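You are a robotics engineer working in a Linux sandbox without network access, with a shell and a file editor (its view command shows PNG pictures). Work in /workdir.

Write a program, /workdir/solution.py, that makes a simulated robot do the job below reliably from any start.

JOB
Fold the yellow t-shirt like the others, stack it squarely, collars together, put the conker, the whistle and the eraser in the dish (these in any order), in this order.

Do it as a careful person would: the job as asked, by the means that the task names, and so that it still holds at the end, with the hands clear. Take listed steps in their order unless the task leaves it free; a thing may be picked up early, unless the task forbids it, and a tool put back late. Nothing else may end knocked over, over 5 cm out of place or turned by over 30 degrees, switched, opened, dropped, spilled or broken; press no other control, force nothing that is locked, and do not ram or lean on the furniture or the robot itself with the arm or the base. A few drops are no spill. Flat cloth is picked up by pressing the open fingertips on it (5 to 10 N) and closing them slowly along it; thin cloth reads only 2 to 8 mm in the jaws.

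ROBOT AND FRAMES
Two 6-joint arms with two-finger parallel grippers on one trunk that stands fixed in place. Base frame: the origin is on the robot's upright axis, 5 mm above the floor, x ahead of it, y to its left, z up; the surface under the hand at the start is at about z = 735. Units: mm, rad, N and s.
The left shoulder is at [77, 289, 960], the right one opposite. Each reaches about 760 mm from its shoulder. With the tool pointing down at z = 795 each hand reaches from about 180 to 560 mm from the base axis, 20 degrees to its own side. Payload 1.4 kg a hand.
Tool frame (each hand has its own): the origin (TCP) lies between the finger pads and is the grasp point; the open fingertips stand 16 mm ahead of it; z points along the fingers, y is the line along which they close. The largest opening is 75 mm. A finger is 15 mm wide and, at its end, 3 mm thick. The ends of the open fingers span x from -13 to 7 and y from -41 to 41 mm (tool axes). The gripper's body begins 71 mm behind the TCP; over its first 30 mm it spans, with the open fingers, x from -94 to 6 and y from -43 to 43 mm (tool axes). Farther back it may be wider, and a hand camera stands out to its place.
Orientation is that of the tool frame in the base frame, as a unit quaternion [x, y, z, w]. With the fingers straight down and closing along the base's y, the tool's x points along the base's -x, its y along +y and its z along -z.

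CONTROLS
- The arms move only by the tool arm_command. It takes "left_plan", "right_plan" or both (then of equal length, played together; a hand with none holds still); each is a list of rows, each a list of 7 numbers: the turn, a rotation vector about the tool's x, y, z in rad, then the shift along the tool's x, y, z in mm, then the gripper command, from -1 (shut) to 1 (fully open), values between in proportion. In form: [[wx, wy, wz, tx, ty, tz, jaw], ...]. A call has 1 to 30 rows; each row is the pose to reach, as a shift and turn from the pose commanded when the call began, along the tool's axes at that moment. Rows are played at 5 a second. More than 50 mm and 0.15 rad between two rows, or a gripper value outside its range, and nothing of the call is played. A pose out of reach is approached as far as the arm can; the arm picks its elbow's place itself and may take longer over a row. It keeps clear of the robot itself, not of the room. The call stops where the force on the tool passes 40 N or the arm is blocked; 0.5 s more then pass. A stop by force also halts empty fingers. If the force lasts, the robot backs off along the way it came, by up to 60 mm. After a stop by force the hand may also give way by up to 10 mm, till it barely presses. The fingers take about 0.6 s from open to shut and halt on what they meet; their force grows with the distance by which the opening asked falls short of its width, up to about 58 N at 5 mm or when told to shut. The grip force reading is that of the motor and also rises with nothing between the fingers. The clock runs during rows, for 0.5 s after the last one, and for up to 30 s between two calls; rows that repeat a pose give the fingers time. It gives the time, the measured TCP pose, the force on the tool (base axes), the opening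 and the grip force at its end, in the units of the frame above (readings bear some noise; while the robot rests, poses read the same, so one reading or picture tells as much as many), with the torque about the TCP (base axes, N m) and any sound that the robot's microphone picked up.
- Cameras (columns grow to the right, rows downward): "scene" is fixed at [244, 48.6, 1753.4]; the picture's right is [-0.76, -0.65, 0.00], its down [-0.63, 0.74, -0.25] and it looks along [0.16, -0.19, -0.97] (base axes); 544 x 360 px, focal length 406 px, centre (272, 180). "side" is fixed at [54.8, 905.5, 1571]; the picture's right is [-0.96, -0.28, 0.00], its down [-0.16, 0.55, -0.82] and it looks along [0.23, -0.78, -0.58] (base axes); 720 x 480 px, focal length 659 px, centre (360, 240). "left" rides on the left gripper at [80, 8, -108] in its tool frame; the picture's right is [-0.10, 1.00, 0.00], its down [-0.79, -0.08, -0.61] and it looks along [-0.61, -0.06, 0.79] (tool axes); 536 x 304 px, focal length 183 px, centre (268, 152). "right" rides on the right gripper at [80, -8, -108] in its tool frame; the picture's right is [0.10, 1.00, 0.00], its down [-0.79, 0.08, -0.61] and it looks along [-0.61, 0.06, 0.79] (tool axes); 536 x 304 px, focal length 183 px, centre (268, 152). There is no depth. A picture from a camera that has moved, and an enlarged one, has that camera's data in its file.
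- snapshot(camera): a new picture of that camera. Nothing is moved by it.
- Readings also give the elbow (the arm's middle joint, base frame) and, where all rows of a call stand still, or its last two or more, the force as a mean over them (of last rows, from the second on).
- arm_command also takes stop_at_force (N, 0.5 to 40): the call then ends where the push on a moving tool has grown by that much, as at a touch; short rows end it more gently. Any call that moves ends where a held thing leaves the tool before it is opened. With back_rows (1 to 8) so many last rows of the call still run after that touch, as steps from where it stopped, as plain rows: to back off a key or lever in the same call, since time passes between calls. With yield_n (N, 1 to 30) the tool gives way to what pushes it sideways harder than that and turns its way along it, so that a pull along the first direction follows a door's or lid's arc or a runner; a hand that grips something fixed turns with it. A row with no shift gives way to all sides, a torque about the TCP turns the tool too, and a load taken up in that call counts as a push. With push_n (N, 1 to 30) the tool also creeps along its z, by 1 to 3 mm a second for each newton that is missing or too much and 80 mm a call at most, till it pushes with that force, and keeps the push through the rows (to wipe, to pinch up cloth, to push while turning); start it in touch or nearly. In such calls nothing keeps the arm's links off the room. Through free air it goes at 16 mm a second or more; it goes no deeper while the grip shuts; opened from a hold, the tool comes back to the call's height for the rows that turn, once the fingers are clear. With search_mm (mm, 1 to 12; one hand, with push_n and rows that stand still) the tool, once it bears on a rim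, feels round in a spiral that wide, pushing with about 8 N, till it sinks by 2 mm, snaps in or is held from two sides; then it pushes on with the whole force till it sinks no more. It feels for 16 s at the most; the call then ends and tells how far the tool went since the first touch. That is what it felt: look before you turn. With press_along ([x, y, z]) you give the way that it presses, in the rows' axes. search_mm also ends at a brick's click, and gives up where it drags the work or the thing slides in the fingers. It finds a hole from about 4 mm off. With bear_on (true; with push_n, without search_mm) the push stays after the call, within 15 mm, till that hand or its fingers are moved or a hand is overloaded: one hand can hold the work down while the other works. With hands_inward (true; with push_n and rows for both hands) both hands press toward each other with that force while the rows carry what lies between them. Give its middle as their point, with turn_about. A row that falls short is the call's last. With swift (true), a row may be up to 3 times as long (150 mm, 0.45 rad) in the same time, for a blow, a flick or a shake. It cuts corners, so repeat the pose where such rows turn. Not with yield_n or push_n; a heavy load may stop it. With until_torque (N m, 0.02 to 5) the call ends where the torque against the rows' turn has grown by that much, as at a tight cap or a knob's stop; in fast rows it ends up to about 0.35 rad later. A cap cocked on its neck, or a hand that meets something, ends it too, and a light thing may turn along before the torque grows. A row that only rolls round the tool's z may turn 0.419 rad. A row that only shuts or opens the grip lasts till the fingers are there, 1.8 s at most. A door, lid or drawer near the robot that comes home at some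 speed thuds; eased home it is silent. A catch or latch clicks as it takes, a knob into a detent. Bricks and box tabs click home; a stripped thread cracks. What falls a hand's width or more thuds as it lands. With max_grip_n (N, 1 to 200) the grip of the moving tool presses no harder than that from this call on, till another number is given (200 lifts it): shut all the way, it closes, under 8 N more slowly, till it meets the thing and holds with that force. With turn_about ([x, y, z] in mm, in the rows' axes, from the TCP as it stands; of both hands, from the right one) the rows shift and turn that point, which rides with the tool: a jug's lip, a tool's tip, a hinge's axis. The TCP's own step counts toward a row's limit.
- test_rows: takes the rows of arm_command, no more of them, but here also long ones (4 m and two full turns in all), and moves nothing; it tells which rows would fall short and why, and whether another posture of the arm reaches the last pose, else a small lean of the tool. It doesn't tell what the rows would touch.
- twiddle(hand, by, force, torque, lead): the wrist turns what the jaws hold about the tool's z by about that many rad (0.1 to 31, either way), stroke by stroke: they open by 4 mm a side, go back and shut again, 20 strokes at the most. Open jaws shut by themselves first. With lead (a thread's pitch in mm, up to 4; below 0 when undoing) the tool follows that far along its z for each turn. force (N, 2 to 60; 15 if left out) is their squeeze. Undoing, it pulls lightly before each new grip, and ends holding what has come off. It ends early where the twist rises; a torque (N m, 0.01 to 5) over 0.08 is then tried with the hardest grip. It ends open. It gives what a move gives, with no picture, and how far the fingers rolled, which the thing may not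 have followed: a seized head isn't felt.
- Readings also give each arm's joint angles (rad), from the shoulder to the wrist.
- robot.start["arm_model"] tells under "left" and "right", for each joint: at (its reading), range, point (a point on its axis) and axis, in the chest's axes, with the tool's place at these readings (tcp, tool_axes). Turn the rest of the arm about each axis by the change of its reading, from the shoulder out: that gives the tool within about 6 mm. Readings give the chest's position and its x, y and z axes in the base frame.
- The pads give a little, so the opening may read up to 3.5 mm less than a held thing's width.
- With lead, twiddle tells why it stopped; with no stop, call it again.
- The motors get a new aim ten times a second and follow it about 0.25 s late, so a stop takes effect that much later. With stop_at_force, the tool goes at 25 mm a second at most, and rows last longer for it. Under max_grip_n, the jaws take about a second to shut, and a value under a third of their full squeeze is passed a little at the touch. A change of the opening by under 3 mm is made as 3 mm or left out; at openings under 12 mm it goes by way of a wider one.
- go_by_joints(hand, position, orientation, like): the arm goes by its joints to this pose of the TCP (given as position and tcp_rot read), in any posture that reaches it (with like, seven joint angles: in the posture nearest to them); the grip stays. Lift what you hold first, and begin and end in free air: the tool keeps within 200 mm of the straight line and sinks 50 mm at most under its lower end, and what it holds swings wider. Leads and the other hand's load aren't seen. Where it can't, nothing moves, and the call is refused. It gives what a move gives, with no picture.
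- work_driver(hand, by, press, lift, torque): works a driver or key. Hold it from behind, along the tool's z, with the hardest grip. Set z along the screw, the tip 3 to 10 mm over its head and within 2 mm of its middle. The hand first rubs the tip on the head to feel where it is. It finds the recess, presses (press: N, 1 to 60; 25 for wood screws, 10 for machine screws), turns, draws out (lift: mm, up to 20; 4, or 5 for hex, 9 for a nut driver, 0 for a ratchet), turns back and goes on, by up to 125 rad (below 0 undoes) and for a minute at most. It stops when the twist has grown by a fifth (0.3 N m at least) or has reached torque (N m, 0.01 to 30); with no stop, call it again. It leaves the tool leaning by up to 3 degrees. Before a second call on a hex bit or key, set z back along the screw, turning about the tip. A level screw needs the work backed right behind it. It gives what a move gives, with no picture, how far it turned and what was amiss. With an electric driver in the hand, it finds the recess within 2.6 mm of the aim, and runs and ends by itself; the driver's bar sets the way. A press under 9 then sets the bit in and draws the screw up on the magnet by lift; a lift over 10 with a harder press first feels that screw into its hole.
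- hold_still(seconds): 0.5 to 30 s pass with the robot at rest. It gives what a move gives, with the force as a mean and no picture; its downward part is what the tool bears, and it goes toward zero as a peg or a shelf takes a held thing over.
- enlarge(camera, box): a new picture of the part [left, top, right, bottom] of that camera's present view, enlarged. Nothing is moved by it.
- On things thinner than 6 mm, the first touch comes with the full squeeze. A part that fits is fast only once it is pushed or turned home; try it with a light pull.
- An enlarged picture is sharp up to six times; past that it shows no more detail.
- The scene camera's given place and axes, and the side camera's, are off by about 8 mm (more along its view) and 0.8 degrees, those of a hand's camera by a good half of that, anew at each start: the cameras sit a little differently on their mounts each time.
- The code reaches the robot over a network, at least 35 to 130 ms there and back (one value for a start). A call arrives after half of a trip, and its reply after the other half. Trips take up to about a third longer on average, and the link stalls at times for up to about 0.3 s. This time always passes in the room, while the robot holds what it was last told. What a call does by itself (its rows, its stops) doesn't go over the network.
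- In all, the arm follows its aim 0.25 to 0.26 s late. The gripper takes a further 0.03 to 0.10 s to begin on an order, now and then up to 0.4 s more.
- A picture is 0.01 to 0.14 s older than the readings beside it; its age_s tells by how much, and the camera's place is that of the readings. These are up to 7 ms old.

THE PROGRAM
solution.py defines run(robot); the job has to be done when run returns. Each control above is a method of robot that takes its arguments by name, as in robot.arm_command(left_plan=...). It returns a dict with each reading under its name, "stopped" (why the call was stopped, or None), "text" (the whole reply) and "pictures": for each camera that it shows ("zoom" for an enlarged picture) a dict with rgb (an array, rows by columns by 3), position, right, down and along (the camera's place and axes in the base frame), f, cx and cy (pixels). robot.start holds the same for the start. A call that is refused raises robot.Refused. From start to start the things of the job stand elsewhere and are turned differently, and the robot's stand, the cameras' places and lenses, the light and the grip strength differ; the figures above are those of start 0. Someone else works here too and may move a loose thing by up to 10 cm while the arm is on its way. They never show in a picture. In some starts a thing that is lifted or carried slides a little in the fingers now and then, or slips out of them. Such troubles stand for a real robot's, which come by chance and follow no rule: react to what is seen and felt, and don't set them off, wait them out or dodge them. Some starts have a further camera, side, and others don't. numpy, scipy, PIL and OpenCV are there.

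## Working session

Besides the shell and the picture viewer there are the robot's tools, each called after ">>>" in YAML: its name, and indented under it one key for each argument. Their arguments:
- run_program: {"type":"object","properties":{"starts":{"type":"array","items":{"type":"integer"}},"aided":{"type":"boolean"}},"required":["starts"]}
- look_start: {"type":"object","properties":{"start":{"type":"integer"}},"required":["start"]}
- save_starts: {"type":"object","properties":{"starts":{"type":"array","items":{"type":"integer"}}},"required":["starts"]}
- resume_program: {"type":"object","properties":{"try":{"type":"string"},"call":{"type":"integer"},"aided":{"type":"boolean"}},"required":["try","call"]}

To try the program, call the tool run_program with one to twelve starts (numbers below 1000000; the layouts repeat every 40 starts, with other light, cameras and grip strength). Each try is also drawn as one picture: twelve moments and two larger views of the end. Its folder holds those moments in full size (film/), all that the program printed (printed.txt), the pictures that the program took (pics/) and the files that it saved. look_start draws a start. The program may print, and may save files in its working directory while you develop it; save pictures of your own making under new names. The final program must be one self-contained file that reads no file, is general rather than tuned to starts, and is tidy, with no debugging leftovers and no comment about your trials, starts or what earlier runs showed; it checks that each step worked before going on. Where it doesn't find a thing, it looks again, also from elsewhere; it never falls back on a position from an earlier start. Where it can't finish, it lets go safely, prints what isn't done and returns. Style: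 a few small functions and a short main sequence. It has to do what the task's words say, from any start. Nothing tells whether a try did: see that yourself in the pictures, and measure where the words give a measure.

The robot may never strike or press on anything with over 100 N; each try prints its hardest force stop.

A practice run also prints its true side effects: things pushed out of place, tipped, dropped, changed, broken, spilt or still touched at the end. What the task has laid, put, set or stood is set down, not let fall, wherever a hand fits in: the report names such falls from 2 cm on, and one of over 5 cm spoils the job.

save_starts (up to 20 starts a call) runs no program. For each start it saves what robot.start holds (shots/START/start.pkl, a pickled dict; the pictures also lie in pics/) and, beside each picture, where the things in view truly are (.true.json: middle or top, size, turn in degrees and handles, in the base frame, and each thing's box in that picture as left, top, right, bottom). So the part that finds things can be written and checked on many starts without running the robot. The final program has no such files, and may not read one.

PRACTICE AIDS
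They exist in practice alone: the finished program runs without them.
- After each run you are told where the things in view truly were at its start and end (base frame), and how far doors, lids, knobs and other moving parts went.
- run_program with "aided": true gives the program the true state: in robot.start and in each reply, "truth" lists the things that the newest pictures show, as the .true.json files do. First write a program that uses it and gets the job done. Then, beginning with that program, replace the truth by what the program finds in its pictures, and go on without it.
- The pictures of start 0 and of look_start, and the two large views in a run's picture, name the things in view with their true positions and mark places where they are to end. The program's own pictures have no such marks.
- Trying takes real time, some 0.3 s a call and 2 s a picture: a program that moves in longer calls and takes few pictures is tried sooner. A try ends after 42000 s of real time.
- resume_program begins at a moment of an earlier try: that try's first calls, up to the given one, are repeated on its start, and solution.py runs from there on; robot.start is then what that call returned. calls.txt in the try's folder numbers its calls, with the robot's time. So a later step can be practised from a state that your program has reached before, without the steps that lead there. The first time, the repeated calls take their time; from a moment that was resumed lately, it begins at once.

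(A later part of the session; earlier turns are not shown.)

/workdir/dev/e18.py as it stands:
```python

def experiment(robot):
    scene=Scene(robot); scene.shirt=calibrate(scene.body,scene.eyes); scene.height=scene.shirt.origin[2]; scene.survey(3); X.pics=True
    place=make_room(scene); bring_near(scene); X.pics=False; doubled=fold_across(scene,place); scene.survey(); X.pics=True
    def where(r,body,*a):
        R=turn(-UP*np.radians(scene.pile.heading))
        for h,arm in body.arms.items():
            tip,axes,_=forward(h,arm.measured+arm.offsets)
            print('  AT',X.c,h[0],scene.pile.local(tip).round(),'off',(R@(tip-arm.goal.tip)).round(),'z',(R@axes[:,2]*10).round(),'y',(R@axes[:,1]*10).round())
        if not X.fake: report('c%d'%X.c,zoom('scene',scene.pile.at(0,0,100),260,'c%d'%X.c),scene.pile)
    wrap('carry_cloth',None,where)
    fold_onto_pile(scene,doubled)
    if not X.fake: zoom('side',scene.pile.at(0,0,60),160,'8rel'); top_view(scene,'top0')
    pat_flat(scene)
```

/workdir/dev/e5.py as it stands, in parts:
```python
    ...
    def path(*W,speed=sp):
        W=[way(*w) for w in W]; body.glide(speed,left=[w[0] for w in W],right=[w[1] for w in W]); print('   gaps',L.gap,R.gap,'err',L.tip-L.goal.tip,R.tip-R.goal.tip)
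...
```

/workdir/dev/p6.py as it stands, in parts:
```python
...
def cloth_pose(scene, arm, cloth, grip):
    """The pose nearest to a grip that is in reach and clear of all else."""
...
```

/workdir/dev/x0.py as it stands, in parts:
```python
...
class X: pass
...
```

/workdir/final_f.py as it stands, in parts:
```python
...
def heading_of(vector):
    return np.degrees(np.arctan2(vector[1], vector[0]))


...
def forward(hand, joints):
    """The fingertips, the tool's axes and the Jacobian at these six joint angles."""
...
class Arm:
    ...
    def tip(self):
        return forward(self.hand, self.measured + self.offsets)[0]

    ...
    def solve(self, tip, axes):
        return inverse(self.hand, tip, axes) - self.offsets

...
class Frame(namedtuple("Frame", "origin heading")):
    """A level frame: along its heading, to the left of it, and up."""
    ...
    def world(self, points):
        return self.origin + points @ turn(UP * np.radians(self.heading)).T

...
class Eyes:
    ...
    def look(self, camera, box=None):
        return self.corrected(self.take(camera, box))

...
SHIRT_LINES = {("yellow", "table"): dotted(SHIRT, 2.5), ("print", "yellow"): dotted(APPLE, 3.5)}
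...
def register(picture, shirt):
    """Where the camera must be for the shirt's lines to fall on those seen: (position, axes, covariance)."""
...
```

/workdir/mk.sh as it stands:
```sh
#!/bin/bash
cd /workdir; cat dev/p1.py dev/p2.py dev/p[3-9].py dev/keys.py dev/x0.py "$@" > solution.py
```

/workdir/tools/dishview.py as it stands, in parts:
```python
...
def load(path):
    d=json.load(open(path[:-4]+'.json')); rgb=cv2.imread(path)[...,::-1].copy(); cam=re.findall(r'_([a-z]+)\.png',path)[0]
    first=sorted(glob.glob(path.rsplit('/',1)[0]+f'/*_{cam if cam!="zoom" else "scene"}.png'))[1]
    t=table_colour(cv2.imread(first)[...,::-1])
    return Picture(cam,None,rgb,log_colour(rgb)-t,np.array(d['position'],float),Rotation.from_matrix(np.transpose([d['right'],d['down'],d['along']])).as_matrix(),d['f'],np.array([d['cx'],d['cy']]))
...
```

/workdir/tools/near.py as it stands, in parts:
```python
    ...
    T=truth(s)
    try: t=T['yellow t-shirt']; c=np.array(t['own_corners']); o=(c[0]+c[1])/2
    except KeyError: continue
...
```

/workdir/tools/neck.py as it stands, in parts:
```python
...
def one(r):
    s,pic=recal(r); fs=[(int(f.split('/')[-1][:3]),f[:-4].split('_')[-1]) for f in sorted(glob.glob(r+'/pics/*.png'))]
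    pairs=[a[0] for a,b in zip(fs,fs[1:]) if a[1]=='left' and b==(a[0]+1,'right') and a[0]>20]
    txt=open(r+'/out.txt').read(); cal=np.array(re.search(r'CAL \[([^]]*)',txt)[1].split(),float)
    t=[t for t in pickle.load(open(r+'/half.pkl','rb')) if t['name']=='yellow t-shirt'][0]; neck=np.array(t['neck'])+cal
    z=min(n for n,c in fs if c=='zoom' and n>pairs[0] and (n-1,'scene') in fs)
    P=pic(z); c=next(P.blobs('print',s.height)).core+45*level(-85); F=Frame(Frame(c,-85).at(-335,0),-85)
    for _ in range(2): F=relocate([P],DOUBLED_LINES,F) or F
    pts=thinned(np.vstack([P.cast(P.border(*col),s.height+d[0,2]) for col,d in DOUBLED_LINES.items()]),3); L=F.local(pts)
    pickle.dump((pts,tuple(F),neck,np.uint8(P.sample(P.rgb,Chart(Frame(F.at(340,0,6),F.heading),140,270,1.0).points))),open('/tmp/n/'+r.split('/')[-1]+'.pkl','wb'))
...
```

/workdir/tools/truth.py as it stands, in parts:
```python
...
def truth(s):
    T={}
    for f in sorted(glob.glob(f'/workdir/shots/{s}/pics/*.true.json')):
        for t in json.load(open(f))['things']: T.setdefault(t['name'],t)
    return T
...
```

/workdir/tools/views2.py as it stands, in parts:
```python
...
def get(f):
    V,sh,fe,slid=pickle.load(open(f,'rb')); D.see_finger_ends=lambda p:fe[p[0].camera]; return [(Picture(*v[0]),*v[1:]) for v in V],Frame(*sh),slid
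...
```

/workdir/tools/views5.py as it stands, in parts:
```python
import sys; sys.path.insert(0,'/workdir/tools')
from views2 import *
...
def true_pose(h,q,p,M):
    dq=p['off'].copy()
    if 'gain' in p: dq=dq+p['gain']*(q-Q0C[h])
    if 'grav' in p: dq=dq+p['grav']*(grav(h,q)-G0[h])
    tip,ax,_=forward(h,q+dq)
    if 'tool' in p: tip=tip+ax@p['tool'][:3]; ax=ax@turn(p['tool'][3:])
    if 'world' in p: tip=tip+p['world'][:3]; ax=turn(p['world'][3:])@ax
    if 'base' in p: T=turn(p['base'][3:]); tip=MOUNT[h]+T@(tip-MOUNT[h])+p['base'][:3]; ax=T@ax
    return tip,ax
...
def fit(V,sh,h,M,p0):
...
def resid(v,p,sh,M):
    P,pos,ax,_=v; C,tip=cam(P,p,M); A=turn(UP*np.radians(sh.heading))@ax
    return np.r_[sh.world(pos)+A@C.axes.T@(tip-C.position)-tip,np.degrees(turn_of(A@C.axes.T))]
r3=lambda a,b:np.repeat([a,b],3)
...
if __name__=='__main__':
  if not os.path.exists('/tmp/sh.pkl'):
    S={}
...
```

View /workdir/view/b.png

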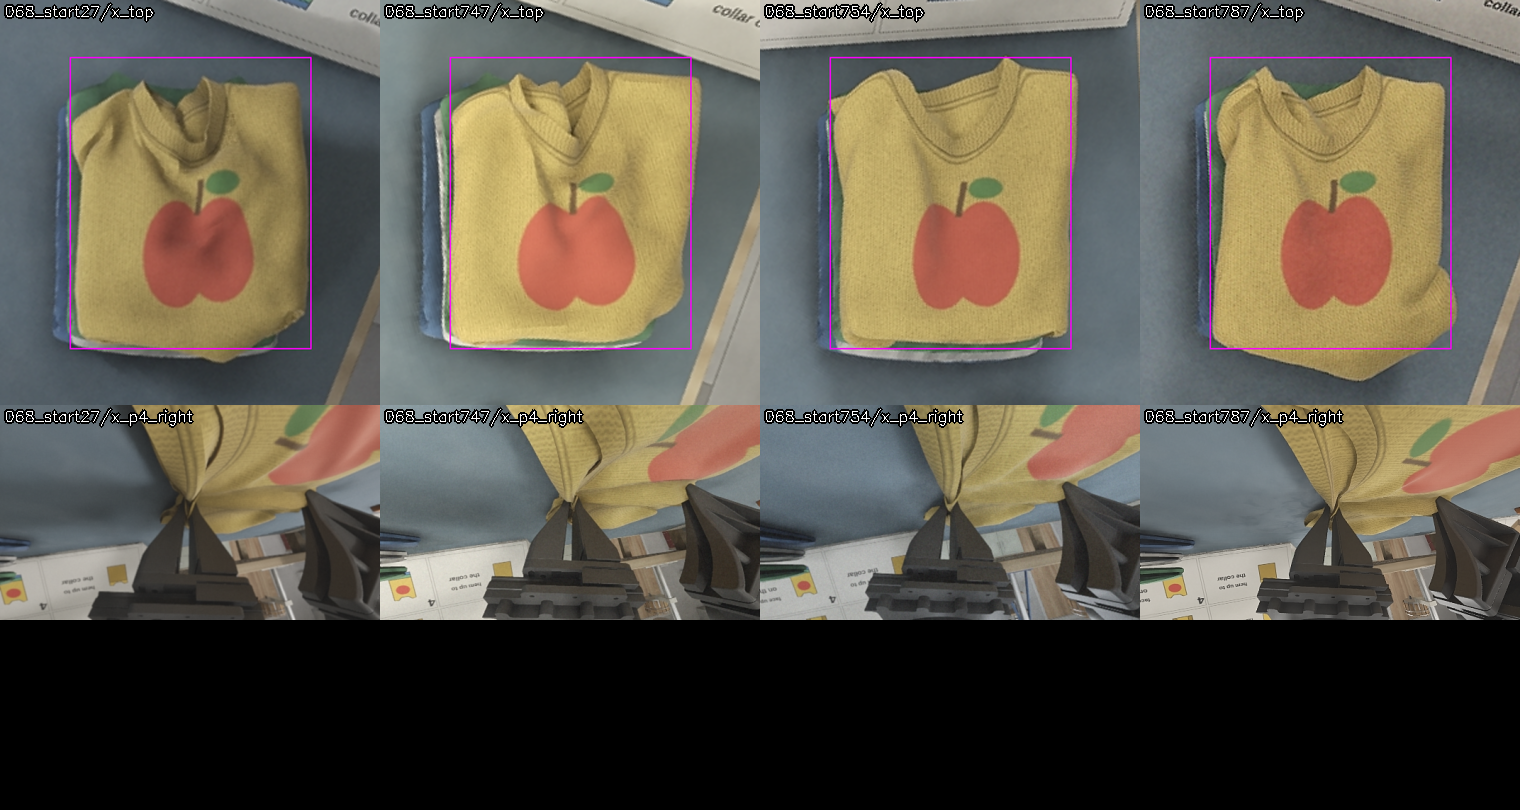

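```bash
cd /workdir && cat tools/truth.py; ls shots | tr '\n' ' '; for f in runs/0{31,46,48,49}*/out.txt; do echo -n "${f:5:13} "; grep "^CAL" $f | sed -E 's/ +/ /g'; done; head -c 900 runs/052_start747/out.txt
```

```text
import json,glob,sys,numpy as np,pickle
def truth(s):
    T={}
    for f in sorted(glob.glob(f'/workdir/shots/{s}/pics/*.true.json')):
        for t in json.load(open(f))['things']: T.setdefault(t['name'],t)
    return T
def start(s): return pickle.load(open(f'/workdir/shots/{s}/start.pkl','rb'))
if __name__=='__main__':
  for s in map(int,sys.argv[1:]):
    T=truth(s); d=start(s)
    print('==',s,d['left_position'],d['right_position'],d['chest position'],{c:(list(map(float,p['position'])),p['f'],p['rgb'].shape) for c,p in d['pictures'].items() if c in('scene','side')})
    for n,t in T.items():
        print('  ',{k:v for k,v in t.items() if k not in('box','corners','tilt')})
0 1 10 11 119 12 120 121 122 123 124 125 126 127 128 129 13 130 131 132 133 134 135 136 137 138 139 14 15 159 16 160 161 162 163 164 165 166 167 168 169 17 170 171 172 173 174 175 176 177 178 179 18 19 199 2 20 200 201 202 203 204 205 207 208 209 21 210 211 212 213 214 215 216 217 218 219 22 23 239 24 249 25 254 26 27 279 28 289 29 294 3 30 31 319 32 329 33 34 35 359 36 369 37 38 39 399 4 409 41 42 439 449 46 479 489 49 5 519 52 54 559 59 599 6 639 679 7 749 759 79 799 8 82 839 89 9 99 031_start107/ CAL [-8.4 0.5 4.4] -0.6 [-0. -0.6 0.6 1.4 -0.8 -2. ] [-0.5 2.9 -3.5 7.5 1.7 -2.5]
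031_start108/ CAL [ 0.6 -0.5 0.5] -0.6 [-0.2 -0.9 1.5 -1.6 -1.4 -0.9] [-1.1 1.1 -1.4 2.6 -0.3 0.9]
031_start20/o CAL [-6.4 1.5 -1.4] 0.9 [-0.2 0.9 -0.8 1.9 1.9 1.6] [ 0.6 -0.5 1.4 -1.6 -0.2 -0.7]
031_start21/o CAL [3.4 2. 3.8] 0.4 [ 0.5 -1.3 1.3 -1.7 2. -0.6] [ 0.3 -1.4 2.2 -3.4 -0.6 -1.3]
031_start25/o CAL [-3.3 3.9 2.6] 0.3 [-0. -0.8 0.6 0. 1. -4.9] [-0.3 -0.2 0.4 -0. -0.6 2.6]
031_start27/o CAL [-5.8 -3.4 2. ] -1.3 [ 0.7 0.4 -0.5 1.4 -0.9 -2.3] [-1.1 2.4 -2.3 6.8 1.4 -2.3]
031_start28/o CAL [ 0.6 -0.2 1.1] -0.7 [-0.1 -1. 1.5 -1.5 -1.2 -0.7] [-1.1 1.1 -1.7 2.8 -0.1 0.9]
031_start60/o CAL [-5.3 2.2 -1.5] 0.9 [-0.1 1.3 -1.4 2.3 2.1 0.9] [ 0.5 -0.5 1.4 -1.6 -0. -0.7]
031_start61/o CAL [3. 3. 0.6] 0.6 [ 0.3 -1.2 1.7 -2.1 1.9 -1.1] [ 0.4 -1.2 2.5 -3.7 -0.4 -1.7]
031_start65/o CAL [-1.2 4. 0.9] 0.2 [-0. -0.2 -0. 0.1 1. -4.6] [-0.3 0. 0.4 -0.1 -0.6 2.5]
031_start67/o CAL [-7.3 -1.5 0.9] -0.9 [ 0.3 0. 0. 1.4 -0.8 -2. ] [-0.8 2.7 -2.7 6.9 1.7 -2.8]
031_start68/o CAL [-0.1 -0.4 0.1] -0.6 [-0.1 -1.3 1.8 -1.6 -1.3 -0.9] [-1. 1.1 -1. 2.2 -0.1 1.3]
046_start126/ CAL [-12.2 1.6 5.5] 0.7 [-1.6 0.1 -0.8 3.2 -2.1 1.7] [-0.4 3.6 -4.7 5.1 -0.6 -7.1]
046_start136/ CAL [ 3. 1.4 -0.1] 0.0 [-0.3 -1.1 1.5 -2. -0. 0.4] [-0.2 -0.5 0.8 -1.5 -0.5 0.1]
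046_start20/o CAL [-6.2 2. -1.7] 0.9 [-0.2 1. -0.9 2. 1.9 1.6] [ 0.5 -0.4 1.4 -1.7 -0.1 -0.9]
046_start21/o CAL [3.3 2. 3.4] 0.4 [ 0.5 -1.3 1.2 -1.7 2.1 -0.6] [ 0.3 -1.3 2.1 -3.3 -0.6 -1.3]
046_start25/o CAL [-2.9 4. 2. ] 0.3 [-0. -0.6 0.4 0. 1. -4.9] [-0.2 -0.1 0.3 0. -0.6 2.7]
046_start27/o CAL [-6.3 -3.5 2.4] -1.2 [ 0.7 0.1 -0.3 1.4 -0.8 -2.2] [-1.1 2.2 -2.2 6.8 1.5 -2.2]
046_start28/o CAL [-0. -0.4 1.2] -0.6 [-0.2 -1.2 1.9 -1.8 -1.1 -0.6] [-1. 1.1 -1.6 2.8 -0.1 0.8]
046_start30/o CAL [-6.2 4.2 -2.1] 0.5 [-1. 1. -1.3 2.4 -0.6 -1.9] [ 0.2 -0.1 0.7 -0.6 -0.6 -1.5]
046_start32/o CAL [-8.4 4.2 2.7] 1.2 [-1.3 1.2 -2.1 3.6 -0.5 1.9] [ 0.9 -0.8 1.6 -1.6 0.2 -0.4]
046_start34/o CAL [-5.8 0.2 0.5] -0.8 [ 0.4 -0.2 0.2 0.6 -0.7 -1.8] [-1.5 1. -0.4 3.3 -0. -2.1]
046_start37/o CAL [-8.1 6.4 -1.3] 0.5 [ 0.1 1.6 -2. 3.4 1.9 -0.6] [-0.5 6.6 -9. 9.6 1.1 -2.7]
046_start607/ CAL [-2.9 -0.5 -1.7] -0.4 [ 1. 0.6 -0.5 0.5 2.1 -0.9] [-0.1 0.6 -0.4 1.8 1.1 1.3]
048_start704/ CAL [1.4 1.3 1.6] 0.1 [ 0. -1.5 1.9 -2.5 0.8 0.1] [-0.8 0.9 -1.4 1.5 -1.1 0.2]
048_start706/ CAL [-4.5 6. -1.2] 0.1 [-0.6 0.7 -0.8 1.6 -0.2 -0.7] [-1.1 1.9 -2.5 3.4 -2.8 -1.8]
048_start709/ CAL [4.9 1.1 2.3] -0.1 [-0. -1.5 2.8 -4. 0.6 0.4] [-0.1 -0.5 0.7 -1.3 0.1 0.8]
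049_start28/o CAL [ 0.7 -0.4 -0.3] -0.7 [-0.2 -0.9 1.7 -1.7 -1.2 -0.7] [-1. 1.2 -1.3 2.4 -0.1 1. ]
049_start29/o CAL [5.5 0.2 1.7] -0.3 [ 0.2 -1.4 2.9 -4.2 0.7 0. ] [-0.2 -0.5 0.5 -1.1 0.2 0.4]
049_start704/ CAL [0.9 1.6 0.8] 0.2 [-0.1 -1.6 1.9 -2.6 0.8 0.2] [-0.7 1.1 -1.4 1.4 -1.1 0.2]
049_start709/ CAL [5.1 0.4 1.6] -0.1 [ 0.1 -1.5 2.9 -4.1 0.7 0.5] [-0.1 -0.6 1. -1.4 0.2 0.9]
049_start748/ CAL [ 1.3 -1.3 0.2] -0.7 [-0. -0.9 1.3 -1.5 -1.2 -0.7] [-1. 0.9 -0.6 1.9 0. 1.2]
049_start749/ CAL [3.7 0.1 3.2] -0.1 [ 0.1 -1.8 3.1 -3.9 0.6 0.2] [-0.2 -0.7 0.6 -0.9 0.2 0.6]head: cannot open 'runs/052_start747/out.txt' for reading: No such file or directory
```

```bash
cd /workdir && cat > tools/views6.py <<'E'
import sys; sys.path.insert(0,'/workdir/tools')
from views5 import *
from truth import truth
def true_frame(n,z):
    t=truth(n%40)['yellow t-shirt']; c=np.array(t['own_corners']); o=(c[0]+c[1])/2; o[2]=z
    return Frame(o,heading_of(np.array(t['neck'])-o))
tiny=r3(.1,.001); C=r3(4,.007)
MODELS=dict(now=B,wide=dict(off=r3(20,.1),cam=C),tool={**B,'tool':r3(10,.05)},world={**B,'world':r3(10,.05)},base={**B,'base':r3(20,.05)},onlyworld=dict(off=tiny,cam=C,world=r3(10,.05)),onlytool=dict(off=tiny,cam=C,tool=r3(10,.05)),onlybase=dict(off=tiny,cam=C,base=r3(30,.05)))
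if __name__=='__main__':
  S=pickle.load(open('/tmp/sh.pkl','rb')); out={m:[] for m in MODELS}
  for f,(sh,p0) in S.items():
    n=int(f[-7:-4])
    if n==759: continue
    V,_,_=get(f); fitd=Frame(*sh); sh=true_frame(n,fitd.origin[2]-1); line=f'{(fitd.origin-sh.origin)[:2].round()} {fitd.heading-sh.heading:.1f}'
    for m,M in MODELS.items():
        p,c=fit(V[7:13],sh,'right',M,p0['right']); pl,cl=fit(V[1:7],sh,'left',M,p0['left']); r=resid(V[14],p,sh,M); out[m].append([cl,c,*r]); line+=f' {m} {cl:.0f}/{c:.0f}'
        if m in('world',): line+=f" {r[:3].round()} R{p[m][:3].round()}{np.degrees(p[m][3:]).round(1)} L{pl[m][:3].round()}{np.degrees(pl[m][3:]).round(1)}"
    print(n%40,re.sub(' +',' ',re.sub(r'\.([ \]])',r'\1',line)),flush=True)
  for m in out: a=np.array(out[m]); print(m,a[:,:2].mean(0).round(1),np.sqrt((a[:,2:]**2).mean(0)))
E
time python3 tools/views6.py
```

```text
20 [-7 2] 0.9 now 36/41 wide 35/40 tool 32/36 world 24/18 [ 2 -2 1] R[ 2 1 -3][ 0.1 -2 0.1] L[8 0 1][ 0.5 -0.1 0.1] base 25/19 onlyworld 99/28 onlytool 134/44 onlybase 86/28
21 [4 2] 0.5 now 34/48 wide 32/42 tool 30/48 world 23/14 [ 1 -1 2] R[-7 4 -2][-0.4 -1.9 0.1] L[-1 -2 2][ 0 -1.1 0.1] base 26/19 onlyworld 73/53 onlytool 117/148 onlybase 94/69
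22 [-2 -1] 0.2 now 46/38 wide 45/37 tool 42/38 world 40/24 [ 1 -1 -3] R[ 3 3 -3][-0.8 -1.2 0.3] L[1 3 2][ 0.6 -0.8 -0 ] base 43/24 onlyworld 106/67 onlytool 97/40 onlybase 111/71
23 [-5 2] 0.1 now 28/37 wide 28/34 tool 26/35 world 22/26 [ 2 -1 1] R[ 8 -3 -1][-0.6 -1.2 0.1] L[ 5 -3 1][ 0.1 -0.5 -0.4] base 22/26 onlyworld 32/129 onlytool 60/174 onlybase 28/126
4 [-1 1] -0.4 now 29/45 wide 29/43 tool 25/41 world 25/19 [-0 -1 -0] R[ 8 -3 1][-1.1 -1.7 0.4] L[ 1 -2 1][-0.1 -0.7 0.1] base 26/20 onlyworld 27/71 onlytool 38/165 onlybase 28/61
5 [ 5 -1] -0.4 now 40/29 wide 37/28 tool 32/26 world 24/13 [ 3 -5 -0] R[ 3 1 -2][-0.7 -1.6 0.2] L[-3 -0 3][ 0.1 -1.6 -0.1] base 30/15 onlyworld 26/63 onlytool 89/49 onlybase 48/66
7 [-2 -1] -0.6 now 30/42 wide 29/41 tool 27/40 world 24/26 [ 2 -1 -0] R[10 -3 -3][-0.7 -0.6 -0.2] L[3 1 2][ 0.4 -0.8 0.3] base 28/27 onlyworld 47/67 onlytool 77/152 onlybase 77/69
8 [-5 4] 0.9 now 41/42 wide 40/41 tool 39/36 world 29/24 [-2 -4 2] R[-1 0 -1][ 0.2 -1.8 0 ] L[ 7 -1 3][ 0.5 -0.4 0.2] base 29/27 onlyworld 99/94 onlytool 152/97 onlybase 82/118
9 [0 7] -0.4 now 44/50 wide 41/43 tool 41/45 world 32/28 [2 2 1] R[ 6 -8 -1][-0.7 -1.2 0.6] L[ 2 -4 0][-0.3 -0.7 0.6] base 32/28 onlyworld 141/153 onlytool 121/232 onlybase 135/149
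10 [ 4 -1] -1.2 now 47/53 wide 45/51 tool 42/48 world 31/34 [-1 -0 -0] R[10 -3 -0][-0.7 -0.9 -0.1] L[-3 -3 4][ 0.1 -1.4 -0.2] base 35/33 onlyworld 61/75 onlytool 122/151 onlybase 96/67
11 [-10 2] -0.3 now 45/77 wide 43/69 tool 42/65 world 33/48 [-3 -5 -5] R[17 -4 -1][-0.5 -1.1 -0.1] L[ 8 -1 0][0.3 0 0.4] base 33/43 onlyworld 143/175 onlytool 134/215 onlybase 144/157
12 [-7 0] 0.6 now 39/35 wide 37/34 tool 37/31 world 27/18 [ 0 -1 -3] R[ 4 1 -3][-0.6 -1.4 0.1] L[9 1 0][ 0.7 -0.4 -0.4] base 27/19 onlyworld 99/59 onlytool 169/87 onlybase 88/65
13 [ 0 -1] -0.6 now 21/57 wide 20/50 tool 18/53 world 17/33 [-2 1 1] R[ 8 -0 1][-0.7 -1.7 0.7] L[ 0 -1 1][-0 -0.8 -0.2] base 19/30 onlyworld 53/171 onlytool 95/206 onlybase 61/182
14 [ 1 -1] -0.2 now 32/37 wide 31/36 tool 28/35 world 25/19 [ 1 0 -3] R[ 5 1 -2][-0.8 -1.5 0.3] L[-2 1 -1][ 0.9 -0.4 -0.2] base 27/19 onlyworld 38/75 onlytool 85/138 onlybase 40/78
15 [-6 5] 0.3 now 52/37 wide 51/35 tool 48/32 world 44/22 [ 0 -2 2] R[ 7 -5 1][-0.5 -1.5 0.1] L[ 6 -4 1][ 0.1 -0.3 -0.3] base 43/19 onlyworld 86/107 onlytool 120/151 onlybase 92/101
16 [3 0] -0.0 now 40/24 wide 40/24 tool 38/21 world 33/13 [-3 -2 -1] R[ 1 -0 1][-0.1 -1.3 -0.3] L[-1 -1 1][ 0.2 -1.1 -0.5] base 36/15 onlyworld 39/22 onlytool 78/56 onlybase 44/25
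17 [-2 0] 0.4 now 26/42 wide 25/41 tool 24/40 world 22/22 [ 2 -1 -1] R[ 2 2 -2][-0.7 -1.7 0.3] L[ 2 -2 2][ 0.3 -0.8 -1 ] base 25/26 onlyworld 100/40 onlytool 79/86 onlybase 100/56
18 [-3 -0] -1.1 now 34/76 wide 34/70 tool 32/63 world 28/46 [-6 4 -2] R[15 -2 -3][-0.6 -0.5 0.2] L[3 1 1][ 0.5 -0.7 0.5] base 32/44 onlyworld 60/245 onlytool 74/200 onlybase 76/245
19 [-5 5] 1.2 now 32/70 wide 30/62 tool 30/60 world 23/40 [ 5 0 -2] R[-4 2 4][ 0.9 -2.5 0.1] L[ 5 -4 2][ 0.2 -0.4 -0 ] base 22/48 onlyworld 118/141 onlytool 70/151 onlybase 106/175
20 [-4 2] 0.7 now 38/41 wide 37/40 tool 34/36 world 28/17 [ 3 -2 1] R[ 3 -1 -1][ 0.5 -2.2 -0 ] L[6 1 2][ 0.6 -0.4 0.1] base 31/18 onlyworld 106/28 onlytool 146/48 onlybase 106/30
21 [5 1] 0.4 now 35/60 wide 33/54 tool 31/58 world 25/26 [ 1 -3 2] R[-6 4 0][-0.2 -2.2 0.2] L[-2 1 1][-0 -1 0.5] base 27/32 onlyworld 72/43 onlytool 118/155 onlybase 90/79
22 [-0 0] 0.0 now 31/35 wide 30/34 tool 27/33 world 25/18 [ 3 -1 -1] R[ 3 2 -2][-0.5 -1.6 0.3] L[ 1 -1 1][ 0.4 -0.7 0.2] base 28/19 onlyworld 97/54 onlytool 88/34 onlybase 107/63
23 [-5 3] 0.0 now 35/48 wide 35/44 tool 34/43 world 28/34 [ 1 -0 1] R[ 8 -3 -1][-0.6 -1.5 0.4] L[ 6 -3 1][ 0.1 -0.6 -0.4] base 28/34 onlyworld 37/142 onlytool 65/194 onlybase 35/140
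24 [-1 2] 0.3 now 24/38 wide 24/36 tool 22/32 world 22/24 [ 4 -1 -0] R[ 1 -1 1][ 0.1 -1.8 0.4] L[2 1 1][ 0.1 -0.7 0.1] base 23/26 onlyworld 57/78 onlytool 81/102 onlybase 63/72
25 [-2 4] 0.1 now 39/45 wide 36/43 tool 36/41 world 28/23 [ 3 1 -2] R[ 4 -2 -3][-0.8 -1.8 0.4] L[ 4 -3 1][ 0.4 -0.7 0.1] base 30/23 onlyworld 113/86 onlytool 68/78 onlybase 96/89
26 [-5 3] -0.2 now 49/50 wide 46/46 tool 45/43 world 38/33 [-4 -3 3] R[ 8 -6 2][-0.6 -1.3 0.3] L[ 7 -5 1][ 0 -0.8 -0.8] base 40/32 onlyworld 77/145 onlytool 83/179 onlybase 69/137
27 [-7 -0] -1.1 now 31/108 wide 29/97 tool 30/97 world 23/55 [-11 2 -0] R[22 -1 -2][-0.8 -1.3 0.7] L[ 3 -5 4][ 0.1 -0.4 -0.4] base 23/49 onlyworld 88/247 onlytool 80/300 onlybase 76/255
28 [ 1 -1] -0.6 now 27/51 wide 26/49 tool 23/48 world 21/30 [ 1 -4 1] R[ 8 -1 -3][-1 -1.4 0.3] L[-0 -3 2][ 0 -1 -0.4] base 24/30 onlyworld 36/95 onlytool 85/144 onlybase 47/86
30 [-6 3] 0.5 now 42/38 wide 40/38 tool 37/37 world 27/23 [ 2 -4 -1] R[ 1 -0 -3][-1.1 -1.2 0.1] L[ 6 -2 2][ 0.6 -0.3 -0.3] base 28/20 onlyworld 108/76 onlytool 100/54 onlybase 102/83
31 [-7 2] 0.3 now 79/41 wide 75/37 tool 71/37 world 67/26 [ 2 -0 1] R[ 8 -3 0][-0.6 -1.7 0.3] L[ 6 -6 -2][ 0.5 0.1 -1.5] base 70/29 onlyworld 213/94 onlytool 175/152 onlybase 212/102
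32 [-7 3] 1.2 now 67/43 wide 65/40 tool 61/39 world 55/18 [ 1 -2 2] R[-1 1 -0][-0.3 -2 -0.1] L[ 7 -3 1][ 0.5 -0.4 -1.1] base 56/24 onlyworld 131/24 onlytool 122/49 onlybase 122/26
33 [-5 -1] -0.0 now 36/46 wide 36/44 tool 33/38 world 32/26 [ 3 -1 -1] R[9 1 0][-0.6 -1.5 0.1] L[2 0 2][ 0.6 -0.2 -0.4] base 34/27 onlyworld 48/64 onlytool 58/101 onlybase 50/59
34 [-8 2] -0.4 now 28/71 wide 28/62 tool 27/66 world 22/36 [-9 4 -3] R[17 -2 -2][-0.8 -1.4 0.1] L[5 0 3][ 0.4 -0.5 0 ] base 23/32 onlyworld 64/220 onlytool 62/233 onlybase 64/217
35 [-4 5] 1.1 now 31/44 wide 29/41 tool 28/37 world 24/18 [ 3 -4 2] R[-0 -1 0][-0.2 -2 -0 ] L[ 5 -1 3][ 0.4 -0.8 -0.4] base 25/22 onlyworld 95/57 onlytool 106/98 onlybase 90/82
36 [-2 2] 0.4 now 24/40 wide 23/39 tool 22/38 world 20/23 [ 1 -1 2] R[ 4 1 -1][-0.6 -1.9 0.1] L[ 3 -1 2][ 0.4 -0.7 -0.1] base 21/26 onlyworld 50/73 onlytool 45/47 onlybase 55/77
38 [ 3 -3] -0.1 now 39/43 wide 36/38 tool 34/39 world 32/20 [ 0 -0 0] R[ 3 4 -2][-0.6 -1.7 0.1] L[-2 -0 4][-0.1 -0.9 -0.1] base 34/22 onlyworld 121/121 onlytool 132/107 onlybase 160/97
now [37.5 47.8] [2.7 3.3 1.8 0.3 0.5 0.5]
wide [36.1 44.6] [2.8 3.3 1.8 0.3 0.5 0.5]
tool [34.2 43.1] [2.7 3.8 1.9 0.3 0.5 0.5]
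world [29. 26.] [3.4 2.4 1.8 0.3 0.3 0.5]
base [30.6 26.8] [3.3 2.4 2.1 0.3 0.3 0.4]
onlyworld [82.1 96.7] [2.9 2.6 1.7 0.3 0.4 0.5]
onlytool [ 97.8 128.2] [2.7 3.4 1.9 0.4 0.5 0.5]
onlybase [ 85.7 100. ] [2.5 2.3 1.7 0.3 0.4 0.5]
real	0m35.358s
user	0m35.384s
sys	0m0.063s
```

```bash
cd /workdir && cat > tools/views7.py <<'E'
import sys; sys.path.insert(0,'/workdir/tools')
from views6 import *
W=r3(40,.08)
MODELS=dict(now=B,shift=dict(off=W,cam=C,world=r3(40,.0005)),shiftgrav=dict(off=W,cam=C,world=r3(40,.0005),grav=np.full(6,.02)),world=dict(off=W,cam=C,world=r3(40,.03)),base=dict(off=W,cam=C,base=r3(40,.03)),shiftgain=dict(off=W,cam=C,world=r3(40,.0005),gain=np.full(6,.02)),all=dict(off=W,cam=C,world=r3(40,.03),gain=np.full(6,.02),tool=r3(10,.05)))
S=pickle.load(open('/tmp/sh.pkl','rb')); out={m:[] for m in MODELS}
for f,(sh,p0) in S.items():
    n=int(f[-7:-4])
    if n not in(747,754,738,732,734,729,740,742,736,745,753,737,727): continue
    V,_,_=get(f); fitd=Frame(*sh); sh=true_frame(n,fitd.origin[2]-1); line=''
    for m,M in MODELS.items():
        p,c=fit(V[7:13],sh,'right',M,p0['right']); r=resid(V[14],p,sh,M); p,c2=fit(V[7:13]+V[14:],sh,'right',M,p); r2=resid(V[14],p,sh,M); out[m].append([c,c2,*r[:3],*r2[:3]]); line+=f' {m} {c:.0f}/{c2:.0f} {r[:2].round()}{r2[:2].round()}'
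    print(n%40,re.sub(' +',' ',re.sub(r'\.([ \]])',r'\1',line)),flush=True)
    if n in(747,754): print({k:(v.round(1) if k=='x' else np.r_[v[:3],np.degrees(v[3:])] if k in('cam','world','tool') else np.degrees(v)) for k,v in p.items()})
for m in out: a=np.array(out[m]); print(m,a[:,:2].mean(0).round(1),np.sqrt((a[:,2:]**2).mean(0)))
E
time python3 tools/views7.py
```

```text
7  now 42/45 [3 2][3 1] shift 26/28 [-1 -2][ 0 -1] shiftgrav 24/25 [ 0 -2][ 0 -1] world 20/23 [ 1 -2][ 1 -1] base 22/25 [ 1 -2][ 1 -1] shiftgain 20/23 [-1 -2][ 0 -1] all 12/16 [ 1 -2][ 1 -1]
9  now 50/53 [0 1][1 0] shift 33/35 [ 1 -2][ 1 -1] shiftgrav 29/30 [ 1 -2][ 1 -1] world 17/21 [ 2 -3][ 1 -1] base 19/24 [ 2 -4][ 2 -1] shiftgain 26/28 [ 0 -3][ 1 -1] all 12/14 [ 4 -2][ 2 -0]
12  now 35/37 [-1 -2][-1 -1] shift 30/33 [-0 -1][ 0 -0] shiftgrav 25/28 [-0 -1][ 0 -0] world 17/19 [ 0 -2][ 0 -1] base 18/22 [ 1 -2][ 1 -1] shiftgain 22/25 [-2 -3][ 0 -0] all 7/9 [ 1 -1][ 1 -0]
14  now 37/38 [1 0][1 0] shift 32/36 [ 0 -0][0 0] shiftgrav 29/32 [-0 -1][ 0 -0] world 15/18 [ 0 -1][ 1 -0] base 16/20 [ 1 -2][ 1 -1] shiftgain 25/30 [-3 -3][ 0 -0] all 9/11 [ 1 -1][ 1 -0]
16  now 24/33 [-5 -3][-4 -2] shift 22/25 [-4 -2][-2 0] shiftgrav 18/20 [-5 -3][-2 -0] world 13/17 [-4 -4][-2 -1] base 15/19 [-4 -3][-1 -0] shiftgain 16/18 [-5 -2][-2 0] all 5/7 [-2 -2][-1 -0]
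17  now 42/46 [ 1 -2][ 1 -1] shift 36/40 [ 0 -2][ 1 -1] shiftgrav 34/35 [ 0 -2][ 1 -1] world 21/25 [ 2 -2][ 1 -1] base 26/31 [ 2 -2][ 2 -1] shiftgain 30/33 [-0 -3][ 1 -1] all 14/17 [ 3 -2][ 1 -1]
18  now 76/97 [-4 8][-3 6] shift 35/51 [-8 1][-5 2] shiftgrav 35/48 [-8 1][-5 1] world 31/42 [-7 1][-4 1] base 31/40 [-6 1][-3 1] shiftgain 23/33 [-8 1][-4 1] all 12/19 [-10 -4][-3 0]
20  now 41/47 [-0 -4][-1 -3] shift 35/38 [-1 -3][-0 -1] shiftgrav 28/30 [-1 -4][-0 -2] world 16/22 [ 3 -3][ 1 -2] base 18/24 [ 3 -2][ 2 -1] shiftgain 22/28 [-3 -4][-0 -1] all 10/13 [ 3 -3][ 1 -1]
22  now 35/39 [ 2 -2][ 2 -1] shift 28/33 [ 1 -3][ 1 -1] shiftgrav 27/29 [ 0 -3][ 1 -2] world 16/20 [ 2 -2][ 2 -1] base 19/24 [ 3 -2][ 2 -1] shiftgain 21/25 [-0 -3][ 1 -2] all 9/12 [ 4 -3][ 2 -1]
25  now 45/47 [ 1 -0][ 1 -0] shift 41/44 [ 1 -1][1 0] shiftgrav 38/39 [ 1 -2][ 1 -1] world 19/23 [ 2 -2][ 1 -1] base 20/26 [ 3 -2][ 2 -1] shiftgain 30/35 [-2 -3][ 0 -0] all 10/13 [ 4 -1][ 2 -0]
27  now 108/141 [-7 8][-6 6] shift 43/74 [-14 -1][-10 1] shiftgrav 39/63 [-14 -1][-10 1] world 29/56 [-14 -1][-9 0] base 28/52 [-12 -2][-7 0] shiftgain 31/57 [-16 -3][-9 1] all 18/36 [-17 -3][-7 1]
{'off': array([ 1.6, -0.3, -1.4,  9.3,  0.6, -1.1]), 'cam': array([-0.3,  4.8,  9.7, -0.1, -0. ,  0.1]), 'world': array([ 32. ,  -0.5, -12.7,  -0.6,  -1.7,  -0. ]), 'gain': array([-1.2, -0.2, -1.1, -0.8, -0. , -0.2]), 'tool': array([ 0.4, -0.7, -0.5, -0.3, -0.1, -1. ])}
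33  now 46/48 [4 1][3 1] shift 33/37 [-1 -3][ 0 -1] shiftgrav 25/27 [-0 -2][-0 -1] world 20/23 [ 1 -3][ 1 -1] base 22/27 [ 2 -3][ 2 -2] shiftgain 19/24 [-2 -4][ 0 -1] all 9/11 [ 2 -2][ 1 -1]
34  now 71/103 [-8 9][-7 7] shift 39/69 [-12 2][-9 3] shiftgrav 35/60 [-11 3][-9 3] world 20/40 [-11 1][-7 2] base 20/40 [-10 1][-6 2] shiftgain 28/59 [-15 -2][-9 3] all 12/28 [-9 3][-5 3]
{'off': array([ 1.8,  0.4, -0.3,  5.1, -1.5, -0.7]), 'cam': array([ 1.3,  3.7,  5.3, -0.1,  0. , -0. ]), 'world': array([25.6, -7.7, -3. , -0.5, -2.1, -0.8]), 'gain': array([-1.5,  0.2, -0.3, -0.3, -0. , -0.1]), 'tool': array([-1.4, -0.5,  0.1,  0. , -0.4, -0.9])}
now [50.  59.4] [3.9 4.4 2.  3.3 3.4 1.6]
shift [33.3 41.8] [5.7 1.9 4.4 4.1 1.3 2. ]
shiftgrav [29.6 35.9] [5.6 2.2 3.8 4.2 1.3 1.2]
world [19.5 26.9] [5.5 2.4 3.7 3.4 1.1 1.3]
base [21.1 28.7] [5.1 2.4 4.2 3.1 1.2 1.7]
shiftgain [24.2 32.1] [6.8 2.9 8.9 3.8 1.3 1.3]
all [10.7 15.9] [6.5 2.4 4.2 2.6 1.  0.7]
real	0m16.922s
user	0m16.979s
sys	0m0.024s
```

```bash
cd /workdir && sed -i "s|    if 'tool' in p: tip|    if 'rot' in p: ax2=forward(h,q+dq+p['rot'])[1]; tip=tip+(ax2-ax)@TIP; ax=ax2\n    if 'tool' in p: tip|" tools/views5.py && cat > tools/views8.py <<'E'
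import sys; sys.path.insert(0,'/workdir/tools')
from views6 import *
S=pickle.load(open('/tmp/sh.pkl','rb'))
for f,(sh,p0) in S.items():
    n=int(f[-7:-4])
    if n not in(747,754,738,733,741,742): continue
    V,_,_=get(f); fitd=Frame(*sh); sh=true_frame(n,fitd.origin[2]-1); print(n%40,'cam',p0['right']['cam'][:3],np.degrees(p0['right']['cam'][3:]))
    for v in V[7:13]+V[14:]:
        r=resid(v,dict(off=np.zeros(6),cam=p0['right']['cam']),sh,None); tip,ax,J=forward('right',v[0].joints)
        print('  q',np.degrees(v[0].joints).round(),'tip',tip.round(),'err',r,'tool',ax.T@r[:3],ax.T@r[3:],'dq',np.degrees(np.linalg.solve(J,np.r_[r[:3],np.radians(r[3:])])))
E
python3 tools/views8.py
```

```text
13 cam [ 1.5 -2.2  4.1] [ 0.1 -0.2 -0.2]
  q [45. 37. 60. 63. 90.  1.] tip [393.  38. 942.] err [  8.3 -15.1  -5.8  -4.7   1.    2.3] tool [  6.5 -16.5   3.8] [ 1.7  4.  -3.1] dq [-1.1  3.9 -5.7  5.9  1.3 -4. ]
  q [31. 57. 43. 80. 90. 31.] tip [436. -48. 864.] err [ -5.1 -12.2  -0.6  -3.6   2.2   2.7] tool [  5.  -12.2   0.6] [ 3.6  2.2 -2.7] dq [ 0.   3.1 -5.2  5.9  2.  -2.7]
  q [ 40.  46.  64.  71.  90. -80.] tip [433. -47. 860.] err [  4.3 -10.5  -3.1  -3.7   1.9   2.1] tool [11.2  1.3  3. ] [-3.5  2.3 -2.1] dq [-0.7  3.6 -5.1  5.4  1.7 -2.8]
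  q [ 47.  47.  59.  61.  84. -21.] tip [387.  47. 868.] err [  8.5 -15.5  -6.1  -4.4   1.    2.1] tool [ 12.4 -13.7   3.1] [ 0.2  4.5 -2.2] dq [-1.1  4.  -5.9  6.2  1.6 -3.6]
  q [40. 47. 73. 16. 85. -1.] tip [507.  97. 854.] err [  9.6 -10.6 -14.9  -5.    0.6   1.9] tool [ 10.4 -15.    9.6] [ 1.   4.1 -3.4] dq [-0.9  4.  -6.2  6.3  0.5 -4.4]
  q [ 55.  43.  81.  14.  75. -13.] tip [358. 189. 848.] err [ 15.6 -15.6 -17.6  -5.1  -0.7   1.3] tool [ 19.7 -19.6   4.6] [ 0.6  4.8 -2.3] dq [-1.6  3.2 -4.3  6.1  0.6 -4.7]
  q [ 39.  59.  40.  43.  66. -33.] tip [514. 126. 891.] err [  4.3 -13.5 -15.1  -4.5   0.8   1.1] tool [19.6 -6.   2.8] [-0.9  4.4 -1.2] dq [-0.6  5.1 -8.7  8.4  1.3 -3.6]
18 cam [ 0.5  2.9 -0.2] [0.2 0.1 0.1]
  q [43. 35. 65. 60. 89. -2.] tip [399.  19. 934.] err [  5.3 -16.9  -9.1  -3.9   2.9   2.8] tool [ 10.8 -15.7   5.8] [-0.3  4.7 -2.9] dq [-1.8  3.7 -4.6  5.7 -0.8 -4.6]
  q [28. 59. 41. 80. 90. 29.] tip [453. -62. 855.] err [-7.8 -8.7 -3.1 -1.9  4.   3.3] tool [ 7.8 -8.7  3. ] [ 1.8  4.  -3.3] dq [-0.3  4.6 -7.3  7.1 -0.3 -3.6]
  q [ 37.  47.  65.  69.  90. -83.] tip [450. -63. 851.] err [  2.3 -11.1  -7.8  -2.9   4.    2.4] tool [10.8  3.5  7.8] [-4.9  0.5 -2.4] dq [-1.3  4.5 -6.   6.5 -0.1 -3.7]
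  q [ 45.  45.  65.  57.  85. -23.] tip [399.  28. 861.] err [  4.1 -16.3 -10.3  -3.4   2.9   2.6] tool [15.7 -9.7  6.9] [-2.   4.2 -2.2] dq [-1.6  3.6 -4.2  5.4 -0.5 -4.1]
  q [40. 46. 77. 13. 86. -2.] tip [507.  89. 841.] err [  4.6 -11.9 -17.9  -4.5   2.2   2.8] tool [ 15.8 -12.3   9.2] [-0.6  4.8 -3.1] dq [-1.2  3.7 -5.3  6.5 -1.4 -4.3]
  q [ 55.  38.  92.   7.  77. -14.] tip [350. 164. 838.] err [ 10.3 -18.3 -20.2  -5.    0.9   2.4] tool [ 24.6 -15.2   4.1] [-1.3  5.1 -2.1] dq [-2.1  2.9 -3.2  6.1 -1.4 -4.9]
  q [ 41.  62.  38.  37.  71. -23.] tip [521. 153. 887.] err [ -0.3 -10.7 -21.9  -4.3   2.2   2.7] tool [23.  -2.2  7.8] [-2.5  4.7 -1.5] dq [ -0.7   6.4 -10.4   9.8  -1.   -3.9]
21 cam [ 1.7 -3.2  2.1] [ 0.1 -0.1 -0.2]
  q [49. 54. 33. 68. 91.  4.] tip [417. 110. 937.] err [-1.1  7.6  7.7  2.2 -2.7  1.1] tool [-7.5  6.2 -4.8] [-0.2 -3.5 -1.2] dq [ 0.8 -5.9 10.2 -7.8  0.4 -0.5]
  q [36. 60. 39. 70. 89. 36.] tip [459.  22. 856.] err [-4.1  4.5  4.1  1.5 -2.4  1.3] tool [ 3.5  5.  -4. ] [-1.7 -2.2 -1.4] dq [ 0.7 -6.3 11.2 -7.7  0.  -0.6]
  q [ 44.  59.  42.  74.  91. -75.] tip [458.  21. 851.] err [-3.   8.5 -0.6  2.1 -2.   0.7] tool [-8.9 -1.6  0.8] [ 2.8 -0.9 -0.7] dq [ 0.9 -4.5  8.7 -7.2 -0.1  0.1]
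  q [ 49.  59.  41.  62.  86. -19.] tip [415. 100. 852.] err [-2.   6.6 -0.   1.8 -2.   0.9] tool [-5.2  4.3  1.6] [ 0.9 -2.5 -1.1] dq [ 0.7 -4.1  8.3 -6.8  0.3 -0.2]
  q [43. 69. 39. 29. 89.  0.] tip [537. 152. 821.] err [-2.6  5.5  4.2  0.9 -2.8  2. ] tool [-4.3  5.8 -1.7] [-0.5 -2.6 -2.4] dq [ 0.6 -4.1  8.5 -7.1 -0.  -1.9]
  q [ 57.  66.  41.  35.  78. -13.] tip [388. 244. 824.] err [-2.2  4.   2.3  1.9 -2.5  1.2] tool [-3.9  3.2  0.3] [ 0.7 -2.5 -2.2] dq [ 0.6 -4.2  9.  -7.5  0.5 -1.2]
  q [ 41.  60.  39.  52.  79. -20.] tip [489. 101. 868.] err [-0.9  2.8  6.   1.2 -2.6  1.2] tool [-5.   1.9 -4.1] [ 0.9 -2.2 -2. ] dq [ 0.4 -5.   9.1 -6.6  0.3 -1.1]
22 cam [-2.7 -2.7 -1.5] [ 0.3 -0.1 -0. ]
  q [40. 31. 70. 59. 88. -4.] tip [403.  -7. 937.] err [ 0.5 -2.   1.3 -0.5 -0.6  1.6] tool [ 0.6 -1.7 -1.6] [ 0.2 -0.  -1.8] dq [ 0.  -0.3  0.2  0.1  0.2 -1.7]
  q [25. 55. 47. 78. 90. 26.] tip [453. -91. 862.] err [-2.9  0.5  1.8  0.  -0.5  1.7] tool [ 2.9  0.5 -1.8] [-0.  -0.5 -1.7] dq [ 0.4 -1.6  2.5 -1.4  0.2 -1.3]
  q [ 34.  42.  71.  67.  90. -86.] tip [454. -92. 859.] err [-0.4  1.9 -0.2 -0.1 -0.3  1.1] tool [-1.9 -0.6  0.2] [ 0.2  0.2 -1.1] dq [ 0.3 -0.3  0.5 -0.5  0.2 -0.8]
  q [ 40.  45.  65.  62.  85. -27.] tip [409.  -9. 860.] err [ 1.2 -2.3 -1.  -0.2 -0.3  1.5] tool [ 1.9 -2.   0.7] [ 0.1  0.1 -1.6] dq [-0.1 -0.3  0.7 -0.4  0.1 -1.7]
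  q [35. 47. 76. 18. 84. -6.] tip [522.  45. 828.] err [ 2.4  0.7 -1.7 -0.9 -1.1  2.2] tool [-0.6 -1.2  2.7] [-0.3 -0.1 -2.6] dq [ 0.   0.6 -0.6 -0.  -0.3 -2.5]
  q [ 50.  39.  89.  14.  74. -18.] tip [374. 133. 831.] err [ 4.2 -3.1 -2.2 -0.8 -1.4  1.4] tool [ 2.7 -4.9  0.5] [ 0.3  0.4 -2. ] dq [-0.3  0.3 -0.2  0.3  0.2 -2.4]
  q [ 35.  63.  35.  46.  67. -30.] tip [537. 100. 877.] err [ 4.5 -3.3 -1.8 -0.8 -1.2  1.3] tool [ 2.6 -5.2  0.2] [ 0.2  0.4 -1.9] dq [-0.3  0.9 -1.5  1.   0.2 -2.2]
27 cam [-0.5  5.5  7.2] [0.1 0.1 0.1]
  q [40. 21. 84. 55. 88. -5.] tip [374. -35. 942.] err [  5.3 -20.6  -8.8  -6.2   3.6   2.3] tool [ 13.2 -18.4   4.5] [ 1.   7.  -2.8] dq [-1.7  5.  -6.   8.   0.9 -4.6]
  q [24. 40. 73. 67. 90. 24.] tip [ 414. -123.  863.] err [ -4.6 -10.7   0.6  -4.2   4.8   3. ] tool [  4.6 -10.7  -0.7] [ 4.2  4.8 -3. ] dq [ 0.   5.  -7.7  8.7  1.9 -2.9]
  q [ 34.  31.  89.  61.  90. -86.] tip [ 413. -124.  862.] err [  2.7 -14.3  -5.4  -5.    4.7   2.4] tool [13.7  4.8  5.5] [-6.6  2.  -2.4] dq [-1.2  5.3 -6.5  7.9  1.6 -3.6]
  q [ 41.  29.  88.  48.  83. -26.] tip [375. -26. 875.] err [  6.1 -20.8 -10.2  -6.3   3.5   2.5] tool [ 19.3 -13.3   5.1] [-1.6  7.1 -2.2] dq [-1.7  5.3 -6.3  8.4  1.3 -4.7]
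  q [33. 32. 98.  4. 80. -7.] tip [494.  14. 860.] err [  6.3 -12.5 -24.1  -6.2   3.8   1.8] tool [ 20.1 -14.2  13.2] [ 0.1  7.1 -2.4] dq [-1.1  5.2 -7.2  9.2  0.2 -4.3]
  q [ 51.  28. 105.   3.  72. -17.] tip [348. 118. 859.] err [ 13.1 -22.3 -26.5  -7.3   1.9   1.6] tool [ 31.5 -18.8   4.9] [-1.   7.6 -1.1] dq [-2.5  4.2 -5.1  9.4 -0.5 -5.4]
  q [ 36.  53.  46.  49.  74. -35.] tip [520.  66. 903.] err [ -7.8 -15.8 -22.1  -6.2   4.2   2.2] tool [26.6  5.7  7.6] [-3.6  6.8 -1.2] dq [-0.3  6.1 -9.5 11.5  0.8 -3.6]
34 cam [1.7 3.9 3.1] [-0.1  0.  -0.2]
  q [50. 13. 95. 52. 91.  4.] tip [302. -16. 942.] err [  7.1 -17.5  -7.   -3.6   1.9   1.4] tool [  9.3 -17.4   4. ] [ 0.6  3.9 -1.8] dq [-2.3  2.  -1.6  3.5 -0.5 -3.8]
  q [31. 30. 90. 60. 90. 31.] tip [351. -98. 862.] err [  2.4 -11.6   1.8  -2.    2.6   1.6] tool [ -2.4 -11.6  -1.8] [ 2.   2.6 -1.6] dq [-1.3  2.5 -3.7  4.5  0.4 -2.8]
  q [ 42.  23. 100.  58.  89. -78.] tip [350. -97. 863.] err [  4.2 -13.1  -4.3  -2.6   2.9   1. ] tool [13.4  2.8  4.2] [-3.8  0.8 -1. ] dq [-2.   2.6 -2.5  3.8  0.  -3. ]
  q [ 51.  23.  97.  46.  86. -17.] tip [300.  -2. 871.] err [  7.  -17.7  -7.5  -3.3   1.8   1.2] tool [ 15.4 -12.9   4. ] [-0.8  3.7 -1.1] dq [-2.2  2.  -1.4  3.3 -0.2 -3.4]
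  q [ 44.  27. 107.   2.  89.   1.] tip [413.  51. 848.] err [  8.4 -14.2 -14.6  -3.9   1.7   1.9] tool [ 12.5 -16.4   7.6] [-0.1  3.9 -2.4] dq [-2.   2.6 -2.8  4.2 -1.5 -4. ]
  q [ 63.  23. 113.   0.  81.  -7.] tip [257. 136. 849.] err [ 15.4 -20.9 -16.4  -4.8   0.2   1.3] tool [ 22.7 -20.7   0.4] [-0.1  4.7 -1.6] dq [-2.9  1.6 -1.3  4.7 -1.4 -4.4]
  q [ 48.  58.  35.  66.  81. -34.] tip [427. 107. 890.] err [ -0.3 -12.9 -12.9  -3.5   2.2   2.1] tool [16.8 -0.2  7.2] [-2.5  3.6 -1.6] dq [-0.8  4.3 -6.3  6.5 -0.4 -3. ]
```

```bash
cd /workdir && cat > dev/e19.py <<'E'

_hover=hover
def hover(scene,cloth,lines,grips):
    cloth,poses=_hover(scene,cloth,lines,grips); arm=scene.body.right
    if lines is SHIRT_LINES:
        C=scene.eyes.look('right'); pos,ax,_=register(C,cloth)
        X.err=cloth.world(pos+ax@C.axes.T@(arm.tip-C.position))-arm.tip; print('TRIM',X.err.round())
    poses['right']=cloth_pose(scene,arm,Frame(cloth.origin-X.err*[1,1,0],cloth.heading),grips['right'])
    return cloth,poses
E
./mk.sh dev/e18.py dev/e19.py
```

```text
(no output)
```

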